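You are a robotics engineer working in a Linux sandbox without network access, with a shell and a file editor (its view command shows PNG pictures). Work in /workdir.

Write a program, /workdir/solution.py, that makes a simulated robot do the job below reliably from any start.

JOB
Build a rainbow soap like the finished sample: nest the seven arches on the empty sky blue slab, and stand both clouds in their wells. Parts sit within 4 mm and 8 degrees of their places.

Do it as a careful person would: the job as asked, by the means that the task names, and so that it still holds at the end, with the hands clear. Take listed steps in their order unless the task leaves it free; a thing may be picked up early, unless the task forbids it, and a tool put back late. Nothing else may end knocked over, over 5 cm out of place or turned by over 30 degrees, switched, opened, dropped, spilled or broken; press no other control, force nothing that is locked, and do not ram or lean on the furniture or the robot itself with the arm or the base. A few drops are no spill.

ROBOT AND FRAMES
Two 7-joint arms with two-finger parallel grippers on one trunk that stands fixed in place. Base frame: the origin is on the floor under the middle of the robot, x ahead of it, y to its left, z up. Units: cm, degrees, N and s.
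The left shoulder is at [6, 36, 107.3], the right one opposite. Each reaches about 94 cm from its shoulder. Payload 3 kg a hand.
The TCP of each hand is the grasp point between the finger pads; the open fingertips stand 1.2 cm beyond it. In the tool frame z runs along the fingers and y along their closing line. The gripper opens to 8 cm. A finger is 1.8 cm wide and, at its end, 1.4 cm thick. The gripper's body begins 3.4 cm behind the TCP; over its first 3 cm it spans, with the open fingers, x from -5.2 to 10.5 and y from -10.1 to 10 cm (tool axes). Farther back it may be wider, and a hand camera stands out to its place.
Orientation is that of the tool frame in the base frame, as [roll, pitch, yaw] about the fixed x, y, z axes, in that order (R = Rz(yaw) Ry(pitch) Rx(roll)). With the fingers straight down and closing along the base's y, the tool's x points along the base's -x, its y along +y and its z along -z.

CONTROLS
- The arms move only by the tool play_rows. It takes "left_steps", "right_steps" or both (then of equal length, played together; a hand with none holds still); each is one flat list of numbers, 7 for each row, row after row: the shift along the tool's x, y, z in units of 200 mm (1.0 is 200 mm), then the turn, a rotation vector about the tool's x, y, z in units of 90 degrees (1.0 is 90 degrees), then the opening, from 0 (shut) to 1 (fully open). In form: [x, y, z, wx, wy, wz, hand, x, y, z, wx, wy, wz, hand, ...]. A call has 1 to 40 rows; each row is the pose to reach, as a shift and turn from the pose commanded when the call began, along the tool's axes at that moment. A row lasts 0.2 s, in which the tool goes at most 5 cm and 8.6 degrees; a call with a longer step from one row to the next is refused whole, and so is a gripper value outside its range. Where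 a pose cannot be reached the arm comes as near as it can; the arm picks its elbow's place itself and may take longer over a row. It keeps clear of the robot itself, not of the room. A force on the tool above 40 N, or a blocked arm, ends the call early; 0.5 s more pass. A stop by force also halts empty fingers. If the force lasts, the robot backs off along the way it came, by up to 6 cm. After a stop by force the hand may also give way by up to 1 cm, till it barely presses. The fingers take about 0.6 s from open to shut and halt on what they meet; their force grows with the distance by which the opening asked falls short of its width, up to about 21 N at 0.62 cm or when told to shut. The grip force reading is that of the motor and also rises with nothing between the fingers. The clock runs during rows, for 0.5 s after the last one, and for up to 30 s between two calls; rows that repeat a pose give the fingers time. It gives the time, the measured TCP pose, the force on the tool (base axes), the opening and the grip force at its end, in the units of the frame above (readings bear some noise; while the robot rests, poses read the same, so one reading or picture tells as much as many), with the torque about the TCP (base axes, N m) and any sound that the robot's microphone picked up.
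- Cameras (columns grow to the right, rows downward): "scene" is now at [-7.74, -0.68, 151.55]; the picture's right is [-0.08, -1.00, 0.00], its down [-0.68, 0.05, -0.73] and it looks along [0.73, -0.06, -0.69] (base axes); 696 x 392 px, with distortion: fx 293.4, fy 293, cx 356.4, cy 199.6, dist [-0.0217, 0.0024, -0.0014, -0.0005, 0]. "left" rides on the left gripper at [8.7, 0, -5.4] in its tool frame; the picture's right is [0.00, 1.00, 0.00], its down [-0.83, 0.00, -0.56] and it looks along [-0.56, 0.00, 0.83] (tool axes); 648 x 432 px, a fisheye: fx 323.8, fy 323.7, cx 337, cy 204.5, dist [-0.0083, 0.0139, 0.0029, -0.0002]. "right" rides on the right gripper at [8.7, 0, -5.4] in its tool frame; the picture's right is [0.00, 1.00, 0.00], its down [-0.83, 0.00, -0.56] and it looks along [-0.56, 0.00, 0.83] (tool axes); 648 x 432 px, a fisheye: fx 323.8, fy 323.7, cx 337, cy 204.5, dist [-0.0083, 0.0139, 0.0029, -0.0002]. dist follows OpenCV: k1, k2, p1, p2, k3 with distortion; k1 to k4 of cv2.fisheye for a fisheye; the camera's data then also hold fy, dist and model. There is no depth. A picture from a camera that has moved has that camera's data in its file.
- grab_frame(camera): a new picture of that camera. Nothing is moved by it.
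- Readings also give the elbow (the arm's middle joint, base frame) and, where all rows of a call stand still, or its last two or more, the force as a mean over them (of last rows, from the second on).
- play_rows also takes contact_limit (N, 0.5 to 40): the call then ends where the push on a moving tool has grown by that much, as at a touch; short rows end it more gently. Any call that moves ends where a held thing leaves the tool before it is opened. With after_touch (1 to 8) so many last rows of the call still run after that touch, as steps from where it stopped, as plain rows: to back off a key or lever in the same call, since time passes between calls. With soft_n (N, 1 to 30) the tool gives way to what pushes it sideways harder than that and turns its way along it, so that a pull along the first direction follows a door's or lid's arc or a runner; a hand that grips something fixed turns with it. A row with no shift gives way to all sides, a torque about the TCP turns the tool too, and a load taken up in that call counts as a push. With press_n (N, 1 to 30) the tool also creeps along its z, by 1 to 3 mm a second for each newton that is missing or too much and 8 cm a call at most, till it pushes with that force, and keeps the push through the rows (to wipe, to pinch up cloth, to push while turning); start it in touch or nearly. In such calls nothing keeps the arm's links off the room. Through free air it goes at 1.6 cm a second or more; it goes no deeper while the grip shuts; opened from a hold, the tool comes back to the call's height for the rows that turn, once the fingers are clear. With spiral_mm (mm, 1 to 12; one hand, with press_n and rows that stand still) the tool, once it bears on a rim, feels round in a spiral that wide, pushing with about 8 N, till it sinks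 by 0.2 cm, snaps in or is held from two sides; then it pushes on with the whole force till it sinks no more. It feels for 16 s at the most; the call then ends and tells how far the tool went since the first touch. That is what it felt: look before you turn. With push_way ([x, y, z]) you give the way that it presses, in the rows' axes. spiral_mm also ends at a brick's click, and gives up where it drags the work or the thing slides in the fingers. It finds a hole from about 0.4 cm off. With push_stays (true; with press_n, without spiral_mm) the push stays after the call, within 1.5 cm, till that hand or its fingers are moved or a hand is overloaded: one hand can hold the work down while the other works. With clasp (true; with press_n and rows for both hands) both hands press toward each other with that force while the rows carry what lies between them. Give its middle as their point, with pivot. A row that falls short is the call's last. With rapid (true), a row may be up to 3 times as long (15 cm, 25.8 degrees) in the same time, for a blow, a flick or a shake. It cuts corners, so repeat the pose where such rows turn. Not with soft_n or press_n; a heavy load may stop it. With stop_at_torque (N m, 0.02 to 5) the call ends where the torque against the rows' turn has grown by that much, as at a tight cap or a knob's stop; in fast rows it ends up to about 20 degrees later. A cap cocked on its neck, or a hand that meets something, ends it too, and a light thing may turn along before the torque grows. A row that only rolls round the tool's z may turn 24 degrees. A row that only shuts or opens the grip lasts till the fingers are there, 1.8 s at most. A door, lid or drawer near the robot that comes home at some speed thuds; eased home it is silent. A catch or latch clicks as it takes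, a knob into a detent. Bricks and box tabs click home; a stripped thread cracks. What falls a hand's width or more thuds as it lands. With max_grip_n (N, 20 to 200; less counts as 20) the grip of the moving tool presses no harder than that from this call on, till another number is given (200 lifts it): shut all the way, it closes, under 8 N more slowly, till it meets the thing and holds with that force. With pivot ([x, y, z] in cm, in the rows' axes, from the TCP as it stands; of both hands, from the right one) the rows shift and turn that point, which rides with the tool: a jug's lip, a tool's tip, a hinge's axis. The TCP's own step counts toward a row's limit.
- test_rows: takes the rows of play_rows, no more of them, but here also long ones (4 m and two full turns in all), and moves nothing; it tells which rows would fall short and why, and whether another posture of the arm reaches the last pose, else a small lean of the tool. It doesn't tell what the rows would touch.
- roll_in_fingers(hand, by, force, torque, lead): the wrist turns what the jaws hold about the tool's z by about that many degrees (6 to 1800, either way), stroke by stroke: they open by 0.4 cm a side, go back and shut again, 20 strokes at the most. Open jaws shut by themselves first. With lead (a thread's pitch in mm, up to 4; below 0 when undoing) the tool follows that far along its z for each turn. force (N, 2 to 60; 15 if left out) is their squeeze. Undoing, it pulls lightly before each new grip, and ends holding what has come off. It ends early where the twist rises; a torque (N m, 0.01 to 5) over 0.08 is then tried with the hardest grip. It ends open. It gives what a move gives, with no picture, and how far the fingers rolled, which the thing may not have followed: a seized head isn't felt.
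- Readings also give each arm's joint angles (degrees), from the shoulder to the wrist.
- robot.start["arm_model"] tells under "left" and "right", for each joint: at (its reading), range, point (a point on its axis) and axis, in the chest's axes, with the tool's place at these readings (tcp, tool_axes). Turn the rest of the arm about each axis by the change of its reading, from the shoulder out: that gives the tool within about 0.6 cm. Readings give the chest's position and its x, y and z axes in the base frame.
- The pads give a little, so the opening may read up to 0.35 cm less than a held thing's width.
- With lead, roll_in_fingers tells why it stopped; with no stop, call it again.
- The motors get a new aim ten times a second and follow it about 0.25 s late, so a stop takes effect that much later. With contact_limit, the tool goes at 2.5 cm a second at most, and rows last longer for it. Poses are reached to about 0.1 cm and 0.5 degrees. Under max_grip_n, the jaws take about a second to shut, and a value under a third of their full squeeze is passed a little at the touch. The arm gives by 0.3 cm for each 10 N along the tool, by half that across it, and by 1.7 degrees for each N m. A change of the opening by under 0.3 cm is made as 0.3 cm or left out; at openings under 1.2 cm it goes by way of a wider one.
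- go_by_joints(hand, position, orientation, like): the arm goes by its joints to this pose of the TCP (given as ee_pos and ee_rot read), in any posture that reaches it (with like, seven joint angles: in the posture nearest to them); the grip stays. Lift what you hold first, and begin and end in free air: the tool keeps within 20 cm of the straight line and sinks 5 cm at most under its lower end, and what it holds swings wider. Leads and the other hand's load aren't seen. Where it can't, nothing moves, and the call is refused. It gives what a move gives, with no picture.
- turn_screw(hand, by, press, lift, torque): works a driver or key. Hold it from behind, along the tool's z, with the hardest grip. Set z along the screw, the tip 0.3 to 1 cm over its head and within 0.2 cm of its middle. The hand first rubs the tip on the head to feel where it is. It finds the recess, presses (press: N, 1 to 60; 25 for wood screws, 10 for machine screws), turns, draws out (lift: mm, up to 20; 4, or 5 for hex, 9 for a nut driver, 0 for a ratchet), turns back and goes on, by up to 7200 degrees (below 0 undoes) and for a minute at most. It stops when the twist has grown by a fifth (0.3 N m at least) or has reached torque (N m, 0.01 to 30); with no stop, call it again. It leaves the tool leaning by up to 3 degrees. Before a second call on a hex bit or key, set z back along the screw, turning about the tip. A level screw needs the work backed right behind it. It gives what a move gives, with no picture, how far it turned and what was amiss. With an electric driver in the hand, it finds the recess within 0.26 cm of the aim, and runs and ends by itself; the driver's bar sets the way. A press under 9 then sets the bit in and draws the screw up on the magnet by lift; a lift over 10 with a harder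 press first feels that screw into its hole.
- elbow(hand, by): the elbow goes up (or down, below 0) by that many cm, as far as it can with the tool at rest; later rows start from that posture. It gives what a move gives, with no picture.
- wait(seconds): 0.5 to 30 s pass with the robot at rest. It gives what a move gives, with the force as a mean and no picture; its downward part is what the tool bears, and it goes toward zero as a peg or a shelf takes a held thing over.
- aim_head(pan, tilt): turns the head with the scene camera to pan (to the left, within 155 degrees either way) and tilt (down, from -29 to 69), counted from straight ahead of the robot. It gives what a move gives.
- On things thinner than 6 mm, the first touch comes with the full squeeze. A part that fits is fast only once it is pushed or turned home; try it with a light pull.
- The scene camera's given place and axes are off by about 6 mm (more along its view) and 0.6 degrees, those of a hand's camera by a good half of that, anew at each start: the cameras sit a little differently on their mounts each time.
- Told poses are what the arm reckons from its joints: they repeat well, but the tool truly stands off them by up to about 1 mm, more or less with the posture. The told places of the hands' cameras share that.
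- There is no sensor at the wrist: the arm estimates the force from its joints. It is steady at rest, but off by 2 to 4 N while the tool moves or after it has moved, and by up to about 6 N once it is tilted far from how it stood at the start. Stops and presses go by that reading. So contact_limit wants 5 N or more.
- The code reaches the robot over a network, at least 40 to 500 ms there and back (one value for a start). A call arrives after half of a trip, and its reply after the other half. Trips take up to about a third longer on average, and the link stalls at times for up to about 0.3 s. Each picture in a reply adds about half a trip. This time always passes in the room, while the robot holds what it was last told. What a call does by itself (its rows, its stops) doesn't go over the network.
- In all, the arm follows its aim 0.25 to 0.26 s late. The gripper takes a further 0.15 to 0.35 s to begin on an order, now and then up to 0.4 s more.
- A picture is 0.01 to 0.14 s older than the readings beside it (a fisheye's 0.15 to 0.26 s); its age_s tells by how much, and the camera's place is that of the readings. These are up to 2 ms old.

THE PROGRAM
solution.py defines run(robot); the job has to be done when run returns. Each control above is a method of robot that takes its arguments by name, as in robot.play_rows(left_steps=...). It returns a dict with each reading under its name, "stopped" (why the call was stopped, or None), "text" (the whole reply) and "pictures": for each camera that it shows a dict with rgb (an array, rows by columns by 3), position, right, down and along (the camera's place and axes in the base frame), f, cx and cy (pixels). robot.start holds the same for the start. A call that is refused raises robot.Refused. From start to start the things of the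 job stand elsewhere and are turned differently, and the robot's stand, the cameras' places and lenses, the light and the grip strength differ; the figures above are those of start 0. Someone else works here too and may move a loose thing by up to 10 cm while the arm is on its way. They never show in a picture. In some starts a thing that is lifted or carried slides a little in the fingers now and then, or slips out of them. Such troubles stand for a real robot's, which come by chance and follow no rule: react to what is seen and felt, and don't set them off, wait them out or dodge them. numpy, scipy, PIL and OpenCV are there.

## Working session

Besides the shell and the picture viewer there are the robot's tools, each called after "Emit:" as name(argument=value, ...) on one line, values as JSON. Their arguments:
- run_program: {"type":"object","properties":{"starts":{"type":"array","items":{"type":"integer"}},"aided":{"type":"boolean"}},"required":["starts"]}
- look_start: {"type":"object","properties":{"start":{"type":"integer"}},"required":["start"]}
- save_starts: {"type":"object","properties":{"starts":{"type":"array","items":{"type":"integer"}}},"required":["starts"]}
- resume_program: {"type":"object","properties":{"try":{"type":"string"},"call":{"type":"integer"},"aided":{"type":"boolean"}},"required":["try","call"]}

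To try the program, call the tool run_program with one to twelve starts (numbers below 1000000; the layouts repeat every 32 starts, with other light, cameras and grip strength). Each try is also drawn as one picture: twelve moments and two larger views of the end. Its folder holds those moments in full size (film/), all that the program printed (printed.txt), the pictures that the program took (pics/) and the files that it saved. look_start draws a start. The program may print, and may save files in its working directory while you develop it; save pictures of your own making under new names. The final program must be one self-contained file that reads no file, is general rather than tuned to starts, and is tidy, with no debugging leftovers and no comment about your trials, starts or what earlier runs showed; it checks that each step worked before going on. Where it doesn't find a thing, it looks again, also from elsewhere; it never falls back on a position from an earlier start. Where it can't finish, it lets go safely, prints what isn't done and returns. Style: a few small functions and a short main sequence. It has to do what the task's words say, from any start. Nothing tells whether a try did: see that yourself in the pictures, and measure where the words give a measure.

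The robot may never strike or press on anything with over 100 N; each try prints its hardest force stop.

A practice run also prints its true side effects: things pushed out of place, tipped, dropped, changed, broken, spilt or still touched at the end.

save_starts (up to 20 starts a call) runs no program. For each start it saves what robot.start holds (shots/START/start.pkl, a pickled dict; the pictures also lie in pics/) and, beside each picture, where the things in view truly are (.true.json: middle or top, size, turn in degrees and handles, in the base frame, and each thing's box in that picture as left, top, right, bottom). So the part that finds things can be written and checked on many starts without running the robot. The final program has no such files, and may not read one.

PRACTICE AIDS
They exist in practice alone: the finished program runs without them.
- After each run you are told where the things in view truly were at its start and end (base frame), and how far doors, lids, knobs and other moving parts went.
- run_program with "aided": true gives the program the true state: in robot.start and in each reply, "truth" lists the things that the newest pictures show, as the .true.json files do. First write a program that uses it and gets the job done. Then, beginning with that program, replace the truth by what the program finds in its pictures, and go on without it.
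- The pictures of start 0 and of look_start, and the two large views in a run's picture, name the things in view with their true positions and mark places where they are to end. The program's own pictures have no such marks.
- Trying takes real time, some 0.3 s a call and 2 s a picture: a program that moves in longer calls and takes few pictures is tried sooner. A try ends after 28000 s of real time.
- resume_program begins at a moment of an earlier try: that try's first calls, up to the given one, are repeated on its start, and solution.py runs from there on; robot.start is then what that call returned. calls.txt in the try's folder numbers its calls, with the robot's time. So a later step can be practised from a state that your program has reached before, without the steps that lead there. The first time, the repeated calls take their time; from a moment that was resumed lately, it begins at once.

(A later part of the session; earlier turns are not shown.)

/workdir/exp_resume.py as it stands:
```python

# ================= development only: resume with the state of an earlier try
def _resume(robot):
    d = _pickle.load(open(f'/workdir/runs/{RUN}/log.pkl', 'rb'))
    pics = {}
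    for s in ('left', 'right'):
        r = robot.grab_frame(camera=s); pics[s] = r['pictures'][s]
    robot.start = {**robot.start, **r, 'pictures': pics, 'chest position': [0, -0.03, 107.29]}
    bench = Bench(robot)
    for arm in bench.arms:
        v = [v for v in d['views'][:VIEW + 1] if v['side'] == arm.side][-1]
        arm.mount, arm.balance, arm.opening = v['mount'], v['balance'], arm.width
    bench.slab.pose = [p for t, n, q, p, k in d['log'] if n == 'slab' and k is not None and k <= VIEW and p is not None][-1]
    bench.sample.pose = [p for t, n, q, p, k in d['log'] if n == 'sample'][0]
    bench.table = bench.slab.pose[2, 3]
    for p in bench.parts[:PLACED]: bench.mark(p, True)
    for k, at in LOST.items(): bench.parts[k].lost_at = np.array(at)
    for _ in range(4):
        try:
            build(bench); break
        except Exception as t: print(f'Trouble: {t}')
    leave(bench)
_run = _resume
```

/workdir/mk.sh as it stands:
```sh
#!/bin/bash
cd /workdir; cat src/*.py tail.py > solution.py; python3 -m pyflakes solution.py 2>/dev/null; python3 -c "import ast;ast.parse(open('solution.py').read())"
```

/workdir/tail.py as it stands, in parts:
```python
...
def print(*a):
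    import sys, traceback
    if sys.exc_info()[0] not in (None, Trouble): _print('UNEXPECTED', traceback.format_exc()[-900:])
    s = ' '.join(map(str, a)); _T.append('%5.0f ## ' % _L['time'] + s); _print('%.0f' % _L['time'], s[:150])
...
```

Emit:
run_program(starts=[22,23,24,25,26,27,28,29,30,31])

```text
start 22: the program ran to its end; ended at 545 s after 235 calls; force stops 0; side effects: none; picture: runs/043_start22/film.png
truly, at the start (base frame, cm): sky blue soap slab middle [79.5, 3.2, 77.1], turned -82.0 degrees; purple soap arch middle [71.8, -8.8, 76.7], turned 176.0 degrees; blue soap arch middle [70.2, 10.1, 77.0], turned -96.0 degrees; teal soap arch middle [72.8, -16.9, 77.4], turned 123.0 degrees; green soap arch middle [64.4, 6.0, 77.7], turned -95.0 degrees; yellow soap arch middle [63.3, -18.4, 78.0], turned -91.0 degrees; orange soap arch middle [63.0, -3.9, 78.4], turned -96.0 degrees; red soap arch middle [65.6, 23.5, 78.7], turned -113.0 degrees; soap cloud middle [72.1, -1.2, 77.3], turned -84.0 degrees; soap cloud middle [80.0, -11.4, 77.3], turned -136.0 degrees; sample sign middle [73.0, 21.5, 77.1], turned -90.0 degrees; finished rainbow soap middle [80.1, 21.4, 79.4], turned -94.0 degrees; soap base cube middle [88.9, -11.0, 77.8], turned 5.0 degrees
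truly, at the end (base frame, cm): sky blue soap slab middle [76.2, 3.5, 77.1], turned -82.0 degrees; purple soap arch middle [77.5, 3.7, 78.1], turned 98.0 degrees; blue soap arch middle [77.5, 3.7, 78.4], turned -82.0 degrees; teal soap arch middle [77.5, 3.7, 78.8], turned 98.0 degrees; green soap arch middle [77.4, 3.6, 79.1], turned -82.0 degrees; yellow soap arch middle [77.5, 3.7, 79.4], turned -82.0 degrees; orange soap arch middle [77.4, 3.7, 79.8], turned -82.0 degrees; red soap arch middle [77.4, 3.7, 80.1], turned -82.0 degrees; soap cloud middle [73.6, 6.8, 78.7], turned -82.0 degrees; soap cloud middle [74.6, -0.4, 78.7], turned -82.0 degrees

start 23: the program ran to its end; ended at 510 s after 225 calls; force stops 0; side effects: none; picture: runs/043_start23/film.png
truly, at the start (base frame, cm): sky blue soap slab middle [79.4, -2.6, 77.1], turned -98.0 degrees; purple soap arch middle [73.4, -15.2, 76.7], turned -96.0 degrees; blue soap arch middle [70.6, -0.6, 77.0], turned -101.0 degrees; teal soap arch middle [80.8, -16.3, 77.4], turned 2.0 degrees; green soap arch middle [64.1, 14.8, 77.7], turned -129.0 degrees; yellow soap arch middle [64.4, -21.9, 78.0], turned 105.0 degrees; orange soap arch middle [64.3, 1.4, 78.4], turned -83.0 degrees; red soap arch middle [65.5, 27.7, 78.7], turned -116.0 degrees; soap cloud middle [64.7, -10.0, 77.3], turned 69.0 degrees; soap cloud middle [69.0, -9.8, 77.3], turned -76.0 degrees; sample sign middle [72.3, 14.2, 77.1], turned -80.0 degrees; finished rainbow soap middle [80.0, 16.1, 79.4], turned -96.0 degrees; soap base cube middle [88.9, -16.0, 77.8], turned 5.0 degrees; soap base cube middle [90.0, -11.1, 77.8], turned -28.0 degrees
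truly, at the end (base frame, cm): sky blue soap slab middle [76.6, -3.5, 77.1], turned -97.0 degrees; purple soap arch middle [77.9, -3.7, 78.1], turned -97.0 degrees; blue soap arch middle [77.9, -3.7, 78.4], turned -97.0 degrees; teal soap arch middle [77.9, -3.8, 78.8], turned 83.0 degrees; green soap arch middle [77.9, -3.7, 79.1], turned -97.0 degrees; yellow soap arch middle [77.9, -3.7, 79.4], turned 83.0 degrees; orange soap arch middle [77.8, -3.7, 79.8], turned -98.0 degrees; red soap arch middle [77.8, -3.7, 80.1], turned -97.0 degrees; soap cloud middle [74.0, -6.9, 78.7], turned -97.0 degrees; soap cloud middle [75.0, 0.4, 78.7], turned -98.0 degrees
Trouble: the orange arch has been moved.

start 24: the program ran to its end; ended at 886 s after 349 calls; force stops 0; side effects: none; picture: runs/043_start24/film.png
truly, at the start (base frame, cm): sky blue soap slab middle [79.1, 0.9, 77.1], turned -99.0 degrees; purple soap arch middle [75.3, -12.2, 76.7], turned 13.0 degrees; blue soap arch middle [61.8, 2.9, 77.0], turned 44.0 degrees; teal soap arch middle [70.5, 1.4, 77.4], turned -92.0 degrees; green soap arch middle [64.1, 15.2, 77.7], turned -130.0 degrees; yellow soap arch middle [61.6, -18.7, 78.0], turned -57.0 degrees; orange soap arch middle [63.2, -7.9, 78.4], turned -96.0 degrees; red soap arch middle [70.4, 33.7, 78.7], turned -15.0 degrees; soap cloud middle [70.5, 9.1, 77.3], turned 3.0 degrees; soap cloud middle [81.0, -18.1, 77.3], turned 125.0 degrees; sample sign middle [72.1, 23.2, 77.1], turned -81.0 degrees; soap base cube middle [88.9, -11.0, 77.8], turned 5.0 degrees; finished rainbow soap middle [79.2, 19.5, 79.4], turned -90.0 degrees; soap base cube middle [90.0, -6.1, 77.8], turned -28.0 degrees; soap base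 cube middle [92.9, -10.3, 77.8], turned 33.0 degrees; soap cube tub middle [94.5, -8.0, 78.2], turned 3.0 degrees
truly, at the end (base frame, cm): sky blue soap slab middle [72.7, 1.2, 77.1], turned -103.0 degrees; purple soap arch middle [73.9, 0.9, 78.1], turned 77.0 degrees; blue soap arch middle [73.9, 1.0, 78.4], turned 77.0 degrees; teal soap arch middle [73.9, 0.9, 78.8], turned -103.0 degrees; green soap arch middle [73.9, 0.9, 79.1], turned -103.0 degrees; yellow soap arch middle [73.9, 0.9, 79.4], turned -103.0 degrees; orange soap arch middle [73.8, 0.9, 79.8], turned -103.0 degrees; red soap arch middle [73.8, 0.9, 80.1], turned -103.0 degrees; soap cloud middle [71.4, 5.2, 78.7], turned 77.0 degrees; soap cloud middle [69.8, -1.9, 78.7], turned 77.0 degrees
Trouble: the slab is not where it was slid to.
Trouble: the purple arch slipped out of the fingers.
Trouble: the cloud is not where it was slid to.

start 25: the program ran to its end; ended at 758 s after 334 calls; force stops 0; side effects: none; picture: runs/043_start25/film.png
truly, at the start (base frame, cm): sky blue soap slab middle [85.3, -16.6, 77.1], turned -87.0 degrees; purple soap arch middle [83.2, -27.4, 76.7], turned -95.0 degrees; blue soap arch middle [77.2, -5.3, 77.0], turned 141.0 degrees; teal soap arch middle [83.8, -33.7, 77.4], turned -61.0 degrees; green soap arch middle [69.3, -5.1, 77.7], turned 111.0 degrees; yellow soap arch middle [69.1, -31.0, 78.0], turned -88.0 degrees; orange soap arch middle [68.4, -20.0, 78.4], turned 88.0 degrees; red soap arch middle [72.3, 6.3, 78.7], turned -87.0 degrees; soap cloud middle [77.1, -25.3, 77.3], turned -154.0 degrees; soap cloud middle [76.4, -20.0, 77.3], turned 70.0 degrees
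truly, at the end (base frame, cm): sky blue soap slab middle [80.5, -17.7, 77.1], turned -87.0 degrees; blue soap arch middle [81.7, -17.6, 78.4], turned -87.0 degrees; teal soap arch middle [81.7, -17.6, 78.8], turned 93.0 degrees; green soap arch middle [81.7, -17.6, 79.1], turned -87.0 degrees; yellow soap arch middle [81.7, -17.6, 79.4], turned 93.0 degrees; orange soap arch middle [81.8, -17.6, 79.8], turned 93.0 degrees; red soap arch middle [81.7, -17.6, 80.1], turned -87.0 degrees; soap cloud middle [78.2, -14.1, 78.7], turned 92.0 degrees; soap cloud middle [78.6, -21.5, 78.7], turned 93.0 degrees
Trouble: the cloud is not where it was.
Trouble: the right hand was stopped on its way.
Trouble: the right hand was stopped on its way.
Trouble: the right hand was stopped on its way.

start 26: the program ran to its end; ended at 508 s after 243 calls; force stops 0; side effects: none; picture: runs/043_start26/film.png
truly, at the start (base frame, cm): sky blue soap slab middle [79.3, -5.4, 77.1], turned -87.0 degrees; purple soap arch middle [80.8, -20.1, 76.7], turned -142.0 degrees; blue soap arch middle [70.4, 2.5, 77.0], turned -69.0 degrees; teal soap arch middle [75.8, -28.3, 77.4], turned -82.0 degrees; green soap arch middle [62.5, 1.4, 77.7], turned 146.0 degrees; yellow soap arch middle [65.8, -27.6, 78.0], turned 37.0 degrees; orange soap arch middle [64.0, -13.0, 78.4], turned -91.0 degrees; red soap arch middle [63.8, 15.8, 78.7], turned -94.0 degrees; soap cloud middle [68.6, -19.6, 77.3], turned 102.0 degrees; soap cloud middle [70.2, -10.4, 77.3], turned 177.0 degrees; sample sign middle [69.9, 15.2, 77.1], turned -86.0 degrees; finished rainbow soap middle [79.2, 9.5, 79.4], turned -90.0 degrees; soap base cube middle [88.9, -21.0, 77.8], turned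 5.0 degrees
truly, at the end (base frame, cm): sky blue soap slab middle [76.4, -6.2, 77.1], turned -85.0 degrees; purple soap arch middle [77.7, -6.1, 78.1], turned -85.0 degrees; blue soap arch middle [77.6, -6.2, 78.4], turned 95.0 degrees; teal soap arch middle [77.6, -6.1, 78.8], turned -85.0 degrees; green soap arch middle [77.7, -6.1, 79.1], turned 95.0 degrees; yellow soap arch middle [77.7, -6.1, 79.4], turned 94.0 degrees; orange soap arch middle [77.7, -6.1, 79.8], turned -85.0 degrees; red soap arch middle [77.7, -6.0, 80.1], turned -85.0 degrees; soap cloud middle [74.6, -10.0, 78.7], turned 95.0 degrees; soap cloud middle [74.1, -2.7, 78.7], turned -85.0 degrees
Trouble: the blue arch is not where it was.

start 27: the program ran to its end; ended at 425 s after 186 calls; force stops 0; side effects: none; picture: runs/043_start27/film.png
truly, at the start (base frame, cm): sky blue soap slab middle [75.1, 6.8, 77.1], turned -92.0 degrees; purple soap arch middle [73.7, -3.3, 76.7], turned -80.0 degrees; blue soap arch middle [65.8, 18.2, 77.0], turned -83.0 degrees; teal soap arch middle [74.0, -12.1, 77.4], turned -89.0 degrees; green soap arch middle [57.6, 19.2, 77.7], turned 20.0 degrees; yellow soap arch middle [59.1, -12.4, 78.0], turned -99.0 degrees; orange soap arch middle [58.7, 0.1, 78.4], turned -98.0 degrees; red soap arch middle [65.7, 38.6, 78.7], turned 89.0 degrees; soap cloud middle [64.0, 9.2, 77.3], turned -128.0 degrees; soap cloud middle [65.8, -0.9, 77.3], turned -42.0 degrees; sample sign middle [67.0, 27.4, 77.1], turned -80.0 degrees; finished rainbow soap middle [74.2, 24.5, 79.4], turned -90.0 degrees
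truly, at the end (base frame, cm): sky blue soap slab middle [73.7, 7.0, 77.1], turned -92.0 degrees; purple soap arch middle [75.0, 7.0, 78.1], turned -92.0 degrees; blue soap arch middle [75.0, 7.0, 78.4], turned -92.0 degrees; teal soap arch middle [75.0, 7.1, 78.8], turned -92.0 degrees; green soap arch middle [75.0, 7.0, 79.1], turned -92.0 degrees; yellow soap arch middle [75.0, 7.0, 79.4], turned -92.0 degrees; orange soap arch middle [75.0, 7.0, 79.8], turned -92.0 degrees; red soap arch middle [75.0, 7.0, 80.1], turned 88.0 degrees; soap cloud middle [71.7, 10.8, 78.7], turned -92.0 degrees; soap cloud middle [71.5, 3.5, 78.7], turned -92.0 degrees; sample sign middle [67.0, 27.4, 77.1], turned -80.0 degrees

start 28: the program ran to its end; ended at 3810 s after 1153 calls; force stops 0; side effects: none; picture: runs/043_start28/film.png
truly, at the start (base frame, cm): sky blue soap slab middle [79.5, 2.3, 77.1], turned -85.0 degrees; purple soap arch middle [82.8, -18.2, 76.7], turned 138.0 degrees; blue soap arch middle [69.6, 12.2, 77.0], turned -87.0 degrees; teal soap arch middle [73.6, -16.1, 77.4], turned -1.0 degrees; green soap arch middle [63.3, 14.0, 77.7], turned -63.0 degrees; yellow soap arch middle [65.2, -17.5, 78.0], turned -131.0 degrees; orange soap arch middle [61.6, -1.2, 78.4], turned -92.0 degrees; red soap arch middle [65.0, 29.3, 78.7], turned -81.0 degrees; soap cloud middle [71.1, 3.1, 77.3], turned 8.0 degrees; soap cloud middle [70.4, -6.4, 77.3], turned -42.0 degrees; sample sign middle [71.9, 23.1, 77.1], turned -102.0 degrees; finished rainbow soap middle [79.6, 17.5, 79.4], turned -92.0 degrees; soap base cube middle [88.9, -11.0, 77.8], turned 5.0 degrees
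truly, at the end (base frame, cm): sky blue soap slab middle [75.7, 2.0, 77.1], turned -85.0 degrees; purple soap arch middle [76.9, 2.1, 78.1], turned -85.0 degrees; blue soap arch middle [76.9, 2.2, 78.4], turned -86.0 degrees; teal soap arch middle [76.9, 2.2, 78.8], turned 95.0 degrees; green soap arch middle [76.9, 2.2, 79.1], turned -85.0 degrees; yellow soap arch middle [76.9, 2.2, 79.4], turned -85.0 degrees; orange soap arch middle [76.9, 2.2, 79.8], turned -85.0 degrees; red soap arch middle [73.2, 14.1, 78.6], turned -88.0 degrees; soap cloud middle [69.0, 0.0, 77.4], turned -90.0 degrees; soap cloud middle [70.4, -6.4, 77.3], turned -42.0 degrees
Trouble: the blue arch is not where it was.
Trouble: the blue arch is not where it was.
Trouble: the red arch slipped out of the fingers.
Trouble: the red arch slipped out of the fingers.
Trouble: the red arch was not found.
Trouble: the red arch was not found.
Trouble: the red arch was not found.
Trouble: the red arch was not found.
Trouble: the red arch was not found.
Trouble: the red arch was not found.
Trouble: the red arch was not found.
Trouble: the red arch was not found.
Trouble: the red arch was not found.
Trouble: the red arch was not found.
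Trouble: the red arch was not found.
Trouble: the red arch was not found.
Trouble: the red arch was not found.
Trouble: the red arch was not found.
Trouble: the red arch was not found.
Trouble: the red arch was not found.
Trouble: the red arch was not found.
Trouble: the red arch was not found.
Trouble: the red arch was not found.
Trouble: the red arch was not found.
Trouble: the red arch was not found.
Trouble: the red arch was not found.
Trouble: the red arch was not found.
Trouble: the red arch was not found.
Trouble: the red arch was not found.
Trouble: the red arch was not found.
Not done: the red arch is not in its place.
Not done: the cloud is not in its place.
Not done: the cloud is not in its place.

start 29: the program ran to its end; ended at 575 s after 226 calls; force stops 0; side effects: none; picture: runs/043_start29/film.png
truly, at the start (base frame, cm): sky blue soap slab middle [83.8, -4.1, 77.1], turned -89.0 degrees; purple soap arch middle [76.5, -18.9, 76.7], turned -24.0 degrees; blue soap arch middle [77.0, 8.0, 77.0], turned -98.0 degrees; teal soap arch middle [74.2, -1.1, 77.4], turned -1.0 degrees; green soap arch middle [66.6, 7.4, 77.7], turned -92.0 degrees; yellow soap arch middle [68.5, -21.3, 78.0], turned -110.0 degrees; orange soap arch middle [67.6, -9.4, 78.4], turned -89.0 degrees; red soap arch middle [69.1, 23.9, 78.7], turned -77.0 degrees; soap cloud middle [82.8, -20.9, 77.3], turned -115.0 degrees; soap cloud middle [75.6, -8.0, 77.3], turned -77.0 degrees; sample sign middle [76.4, 20.3, 77.1], turned -68.0 degrees; finished rainbow soap middle [84.7, 16.3, 79.4], turned -92.0 degrees
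truly, at the end (base frame, cm): sky blue soap slab middle [77.3, -6.1, 77.1], turned -89.0 degrees; purple soap arch middle [78.5, -6.1, 78.1], turned -89.0 degrees; blue soap arch middle [78.4, -6.1, 78.4], turned -89.0 degrees; teal soap arch middle [78.5, -6.1, 78.8], turned -89.0 degrees; green soap arch middle [78.5, -6.1, 79.1], turned -89.0 degrees; yellow soap arch middle [78.5, -6.1, 79.4], turned -89.0 degrees; orange soap arch middle [78.5, -6.1, 79.8], turned -89.0 degrees; red soap arch middle [78.5, -6.1, 80.1], turned -89.0 degrees; soap cloud middle [75.2, -9.8, 78.7], turned -89.0 degrees; soap cloud middle [75.1, -2.5, 78.7], turned -89.0 degrees

start 30: the program ran to its end; ended at 878 s after 385 calls; force stops 0; side effects: none; picture: runs/043_start30/film.png
truly, at the start (base frame, cm): sky blue soap slab middle [78.2, 6.1, 77.1], turned -91.0 degrees; purple soap arch middle [80.1, -12.8, 76.7], turned -86.0 degrees; blue soap arch middle [60.3, 4.3, 77.0], turned 7.0 degrees; teal soap arch middle [80.1, -5.9, 77.4], turned 131.0 degrees; green soap arch middle [69.0, 14.4, 77.7], turned -104.0 degrees; yellow soap arch middle [66.6, -13.7, 78.0], turned 55.0 degrees; orange soap arch middle [66.2, 0.5, 78.4], turned -92.0 degrees; red soap arch middle [75.6, 38.3, 78.7], turned -125.0 degrees; soap cloud middle [72.7, -5.0, 77.3], turned -5.0 degrees; soap cloud middle [61.4, 18.0, 77.3], turned -69.0 degrees; sample sign middle [67.2, 25.7, 77.1], turned -65.0 degrees; finished rainbow soap middle [79.2, 24.5, 79.4], turned -90.0 degrees; soap base cube middle [88.9, -6.0, 77.8], turned 5.0 degrees
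truly, at the end (base frame, cm): sky blue soap slab middle [76.9, 6.6, 77.1], turned -91.0 degrees; purple soap arch middle [78.1, 6.6, 78.1], turned 89.0 degrees; blue soap arch middle [78.1, 6.5, 78.4], turned -91.0 degrees; teal soap arch middle [78.1, 6.5, 78.8], turned 89.0 degrees; green soap arch middle [78.1, 6.5, 79.1], turned -92.0 degrees; yellow soap arch middle [78.1, 6.5, 79.4], turned 88.0 degrees; orange soap arch middle [78.1, 6.6, 79.8], turned -92.0 degrees; red soap arch middle [78.1, 6.6, 80.1], turned 89.0 degrees; soap cloud middle [74.9, 10.4, 78.7], turned 89.0 degrees; soap cloud middle [74.7, 3.0, 78.7], turned 89.0 degrees; sample sign middle [67.2, 25.7, 77.1], turned -65.0 degrees
Trouble: the purple arch is not where it was.
Trouble: the yellow arch slipped out of the fingers.
Trouble: the red arch slipped out of the fingers.
Trouble: the red arch was not found.
Trouble: the red arch does not sit in its seat.

start 31: the program ran to its end; ended at 392 s after 170 calls; force stops 0; side effects: none; picture: runs/043_start31/film.png
truly, at the start (base frame, cm): sky blue soap slab middle [83.2, 8.1, 77.1], turned -173.0 degrees; purple soap arch middle [71.3, -6.6, 76.7], turned 52.0 degrees; blue soap arch middle [71.3, 5.2, 77.0], turned -87.0 degrees; teal soap arch middle [80.9, -18.3, 77.4], turned -83.0 degrees; green soap arch middle [65.5, 6.7, 77.7], turned -92.0 degrees; yellow soap arch middle [64.1, -18.6, 78.0], turned -11.0 degrees; orange soap arch middle [63.1, -6.9, 78.4], turned -92.0 degrees; red soap arch middle [77.1, 37.9, 78.7], turned -28.0 degrees; soap cloud middle [64.1, 13.3, 77.3], turned -161.0 degrees; soap cloud middle [77.1, -2.2, 77.3], turned -72.0 degrees; sample sign middle [68.5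, 23.4, 77.1], turned -56.0 degrees; finished rainbow soap middle [80.0, 21.1, 79.4], turned -96.0 degrees
truly, at the end (base frame, cm): sky blue soap slab middle [83.2, 8.1, 77.1], turned -173.0 degrees; purple soap arch middle [71.3, -6.6, 76.7], turned 52.0 degrees; blue soap arch middle [72.9, -14.0, 77.0], turned 90.0 degrees; teal soap arch middle [80.9, -18.3, 77.4], turned -83.0 degrees; green soap arch middle [67.1, 40.1, 77.7], turned -90.0 degrees; yellow soap arch middle [64.1, -18.6, 78.0], turned -11.0 degrees; orange soap arch middle [63.1, -6.9, 78.4], turned -92.0 degrees; red soap arch middle [77.1, 37.9, 78.7], turned -28.0 degrees; soap cloud middle [64.1, 13.3, 77.3], turned -161.0 degrees; soap cloud middle [77.1, -2.2, 77.3], turned -72.0 degrees; sample sign middle [68.5, 23.4, 77.1], turned -56.0 degrees
Trouble: the fingers cannot get at the slab.
Trouble: the fingers cannot get at the slab.
Trouble: the fingers cannot get at the slab.
Trouble: the fingers cannot get at the slab.
Trouble: the fingers cannot get at the slab.
Trouble: the fingers cannot get at the slab.
Trouble: the fingers cannot get at the slab.
Trouble: the fingers cannot get at the slab.
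Trouble: the fingers cannot get at the slab.
Trouble: the fingers cannot get at the slab.
Trouble: the fingers cannot get at the slab.
Trouble: the fingers cannot get at the slab.
Trouble: the fingers cannot get at the slab.
Trouble: the fingers cannot get at the slab.
Trouble: the fingers cannot get at the slab.
Trouble: the fingers cannot get at the slab.
Trouble: the fingers cannot get at the slab.
Trouble: the fingers cannot get at the slab.
Trouble: the fingers cannot get at the slab.
Trouble: the fingers cannot get at the slab.
Trouble: the fingers cannot get at the slab.
Trouble: the fingers cannot get at the slab.
Trouble: the fingers cannot get at the slab.
Trouble: the fingers cannot get at the slab.
Trouble: the fingers cannot get at the slab.
Trouble: the fingers cannot get at the slab.
Trouble: the fingers cannot get at the slab.
Trouble: the fingers cannot get at the slab.
Trouble: the fingers cannot get at the slab.
Trouble: the fingers cannot get at the slab.
Not done: the purple arch is not in its place.
Not done: the blue arch is not in its place.
Not done: the teal arch is not in its place.
Not done: the green arch is not in its place.
Not done: the yellow arch is not in its place.
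Not done: the orange arch is not in its place.
Not done: the red arch is not in its place.
Not done: the cloud is not in its place.
Not done: the cloud is not in its place.
```

```bash
cd /workdir && ls runs/043_start28 && ls runs/043_start28/pics | wc -l && ls runs/043_start28/pics | sed -n '60,110p' | tr '\n' ' '; echo; cat runs/043_start28/printed.txt | head -8; head -5 runs/043_start28/calls.txt; cat sv.py; cat rb.py; cat mkresume.sh
```

```text
calls.txt
film
film.png
pics
printed.txt
solution.py
956
078_left.png 081_left.json 081_left.png 085_left.json 085_left.png 087_left.json 087_left.png 089_left.json 089_left.png 098_right.json 098_right.png 1002_left.json 1002_left.png 1005_left.json 1005_left.png 1007_left.json 1007_left.png 1009_left.json 1009_left.png 100_right.json 100_right.png 1012_left.json 1012_left.png 1014_left.json 1014_left.png 1016_left.json 1016_left.png 1019_right.json 1019_right.png 1020_left.json 1020_left.png 1024_right.json 1024_right.png 1025_left.json 1025_left.png 1028_right.json 1028_right.png 1029_left.json 1029_left.png 1032_left.json 1032_left.png 1034_left.json 1034_left.png 1036_left.json 1036_left.png 1039_left.json 1039_left.png 1041_left.json 1041_left.png 1043_left.json 1043_left.png 
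Trouble: the blue arch is not where it was.
Trouble: the blue arch is not where it was.
Trouble: the red arch slipped out of the fingers.
Trouble: the red arch slipped out of the fingers.
Trouble: the red arch was not found.
Trouble: the red arch was not found.
Trouble: the red arch was not found.
Trouble: the red arch was not found.
1 2.8 s play_rows
2 5.5 s play_rows
3 5.6 s grab_frame
4 6.1 s grab_frame
5 39.6 s play_rows
# usage: sv.py cols scale run:n,n,n run:n ...
from dev import *
ims=[]
for a in sys.argv[3:]:
    d,ns=a.split(':'); r=Run(d)
    for n in eval(f'[{ns}]'):
        T=r.things(n); ims.append(draw(r.view(n),T,T,k=float(sys.argv[2])))
grid(ims,int(sys.argv[1]))
# rebuild a bench offline from a run's log, up to a view number
from dev import *
class FArm(Arm):
    def __init__(s,side):
        s.side,s.sign=side,1 if side=='left' else -1; s.shoulder=np.array([6,36*s.sign-0.03,107.29]); s.load=None
def rebuild(run,upto,placed,survey_views,lost=()):
    r=Run(run); b=Bench.__new__(Bench)
    b.arms=[FArm('right'),FArm('left')]
    b.parts=[Part(c,RECESS) for c in RADII]+[Part('white',w) for w in WELLS]
    b.slab=Thing('slab','sky',slab_shape()); b.sample=Thing('sample','sky',soap_shape(b.parts))
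    nc=0
    for t,n,q,p,k in r.d['log']:
        if k is not None and k>upto: break
        if p is None or t not in ('search','locate','inspect','review','seek','shift') or (q<0.42 and t!='shift'): continue
        if n=='slab': b.slab.pose=p
        elif n=='sample': b.sample.pose=p
        elif n=='cloud':
            if t=='search' and nc<2 and q>.8: b.parts[7+nc].pose=p; nc+=1
            elif t=='locate': min(b.parts[7:],key=lambda c:norm(c.pose[:3,3]-p[:3,3])).pose=p
        else: b.parts[list(RADII).index(n.split()[0])].pose=p
    b.table=b.slab.pose[2,3]
    for p in b.parts[:placed]: b.mark(p,True)
    for k in lost: b.parts[k].pose=None
    views=[r.view(n) for n in survey_views]
    map_clutter(b,views)
    return r,b,views
def idx(run):
    r=Run(run); return [(n,v['side'][0],int(v['tool'][2,3])) for n,v in enumerate(r.d['views'])]
#!/bin/bash
cd /workdir; (cat src/*.py tail.py; echo "RUN, VIEW, PLACED, LOST = $1"; cat exp_resume.py) > solution.py
```

View /workdir/runs/043_start28/film.png

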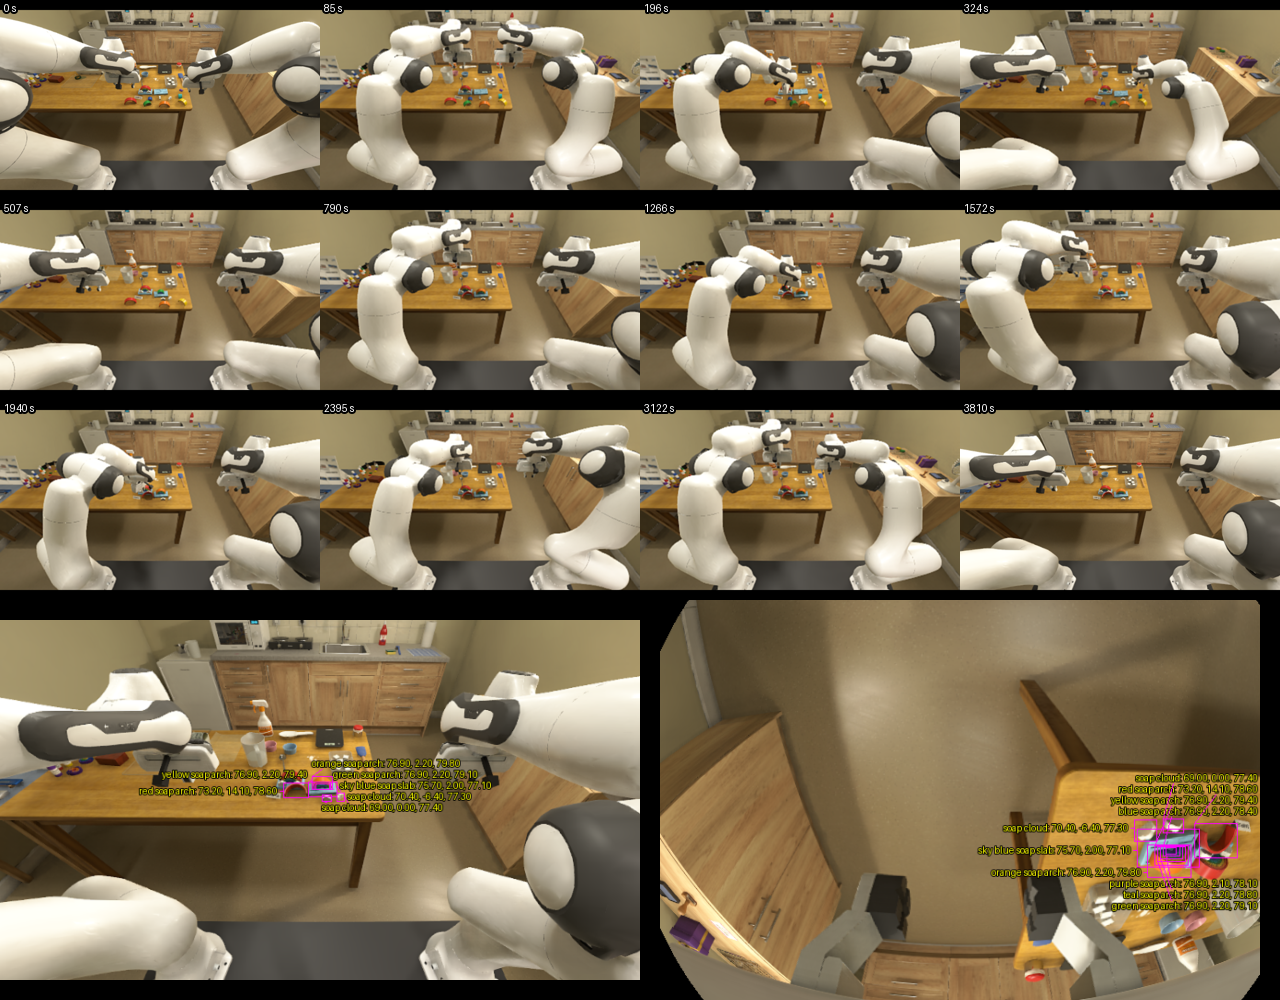

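View /workdir/runs/043_start31/film.png

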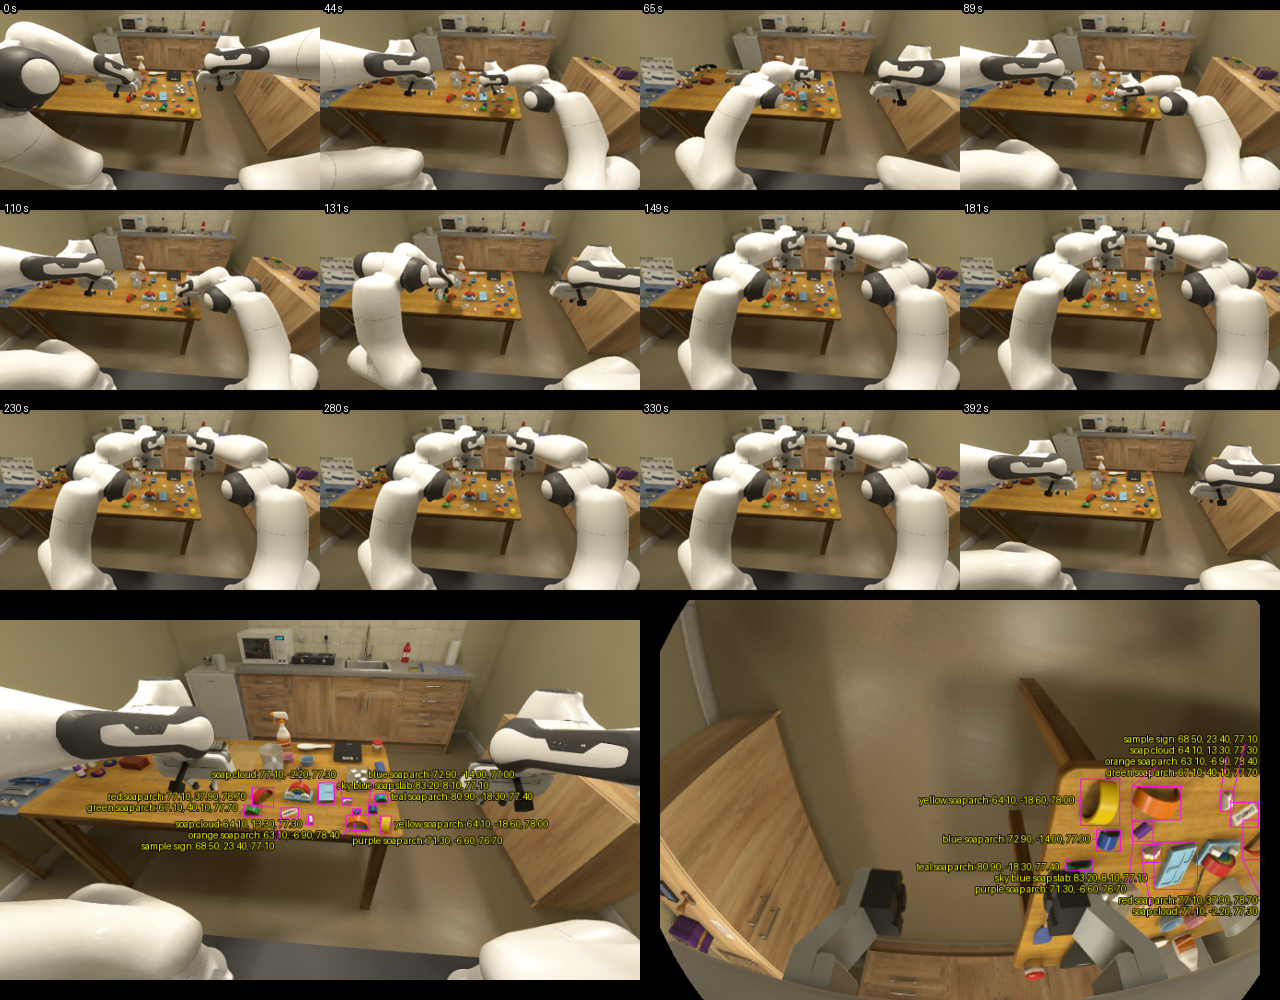

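```bash
cd /workdir && python3 - <<'E'
import cv2,glob,numpy as np
def f(run,ns):
    L=sorted(glob.glob(f'runs/{run}/pics/*.png'),key=lambda s:int(s.split('/')[-1].split('_')[0]))
    return [cv2.imread(L[n]) for n in ns],[L[n] for n in ns]
a,n=f('043_start28',[-12,-11,-10]); print(n)
L=sorted(glob.glob('runs/043_start28/pics/*.png'),key=lambda s:int(s.split('/')[-1].split('_')[0]))
b,n=f('043_start31',[5,6,9]); print(n)
ims=[cv2.resize(i,(648,432)) for i in a+b]
cv2.imwrite('v/a.png',np.vstack([np.hstack(ims[:3]),np.hstack(ims[3:])]))
E
./mk.sh; echo "ATTEMPTS = 6" >> solution.py
```

```text
['runs/043_start28/pics/1195_left.png', 'runs/043_start28/pics/1198_right.png', 'runs/043_start28/pics/1199_left.png']
['runs/043_start31/pics/009_right.png', 'runs/043_start31/pics/012_right.png', 'runs/043_start31/pics/022_left.png']
```

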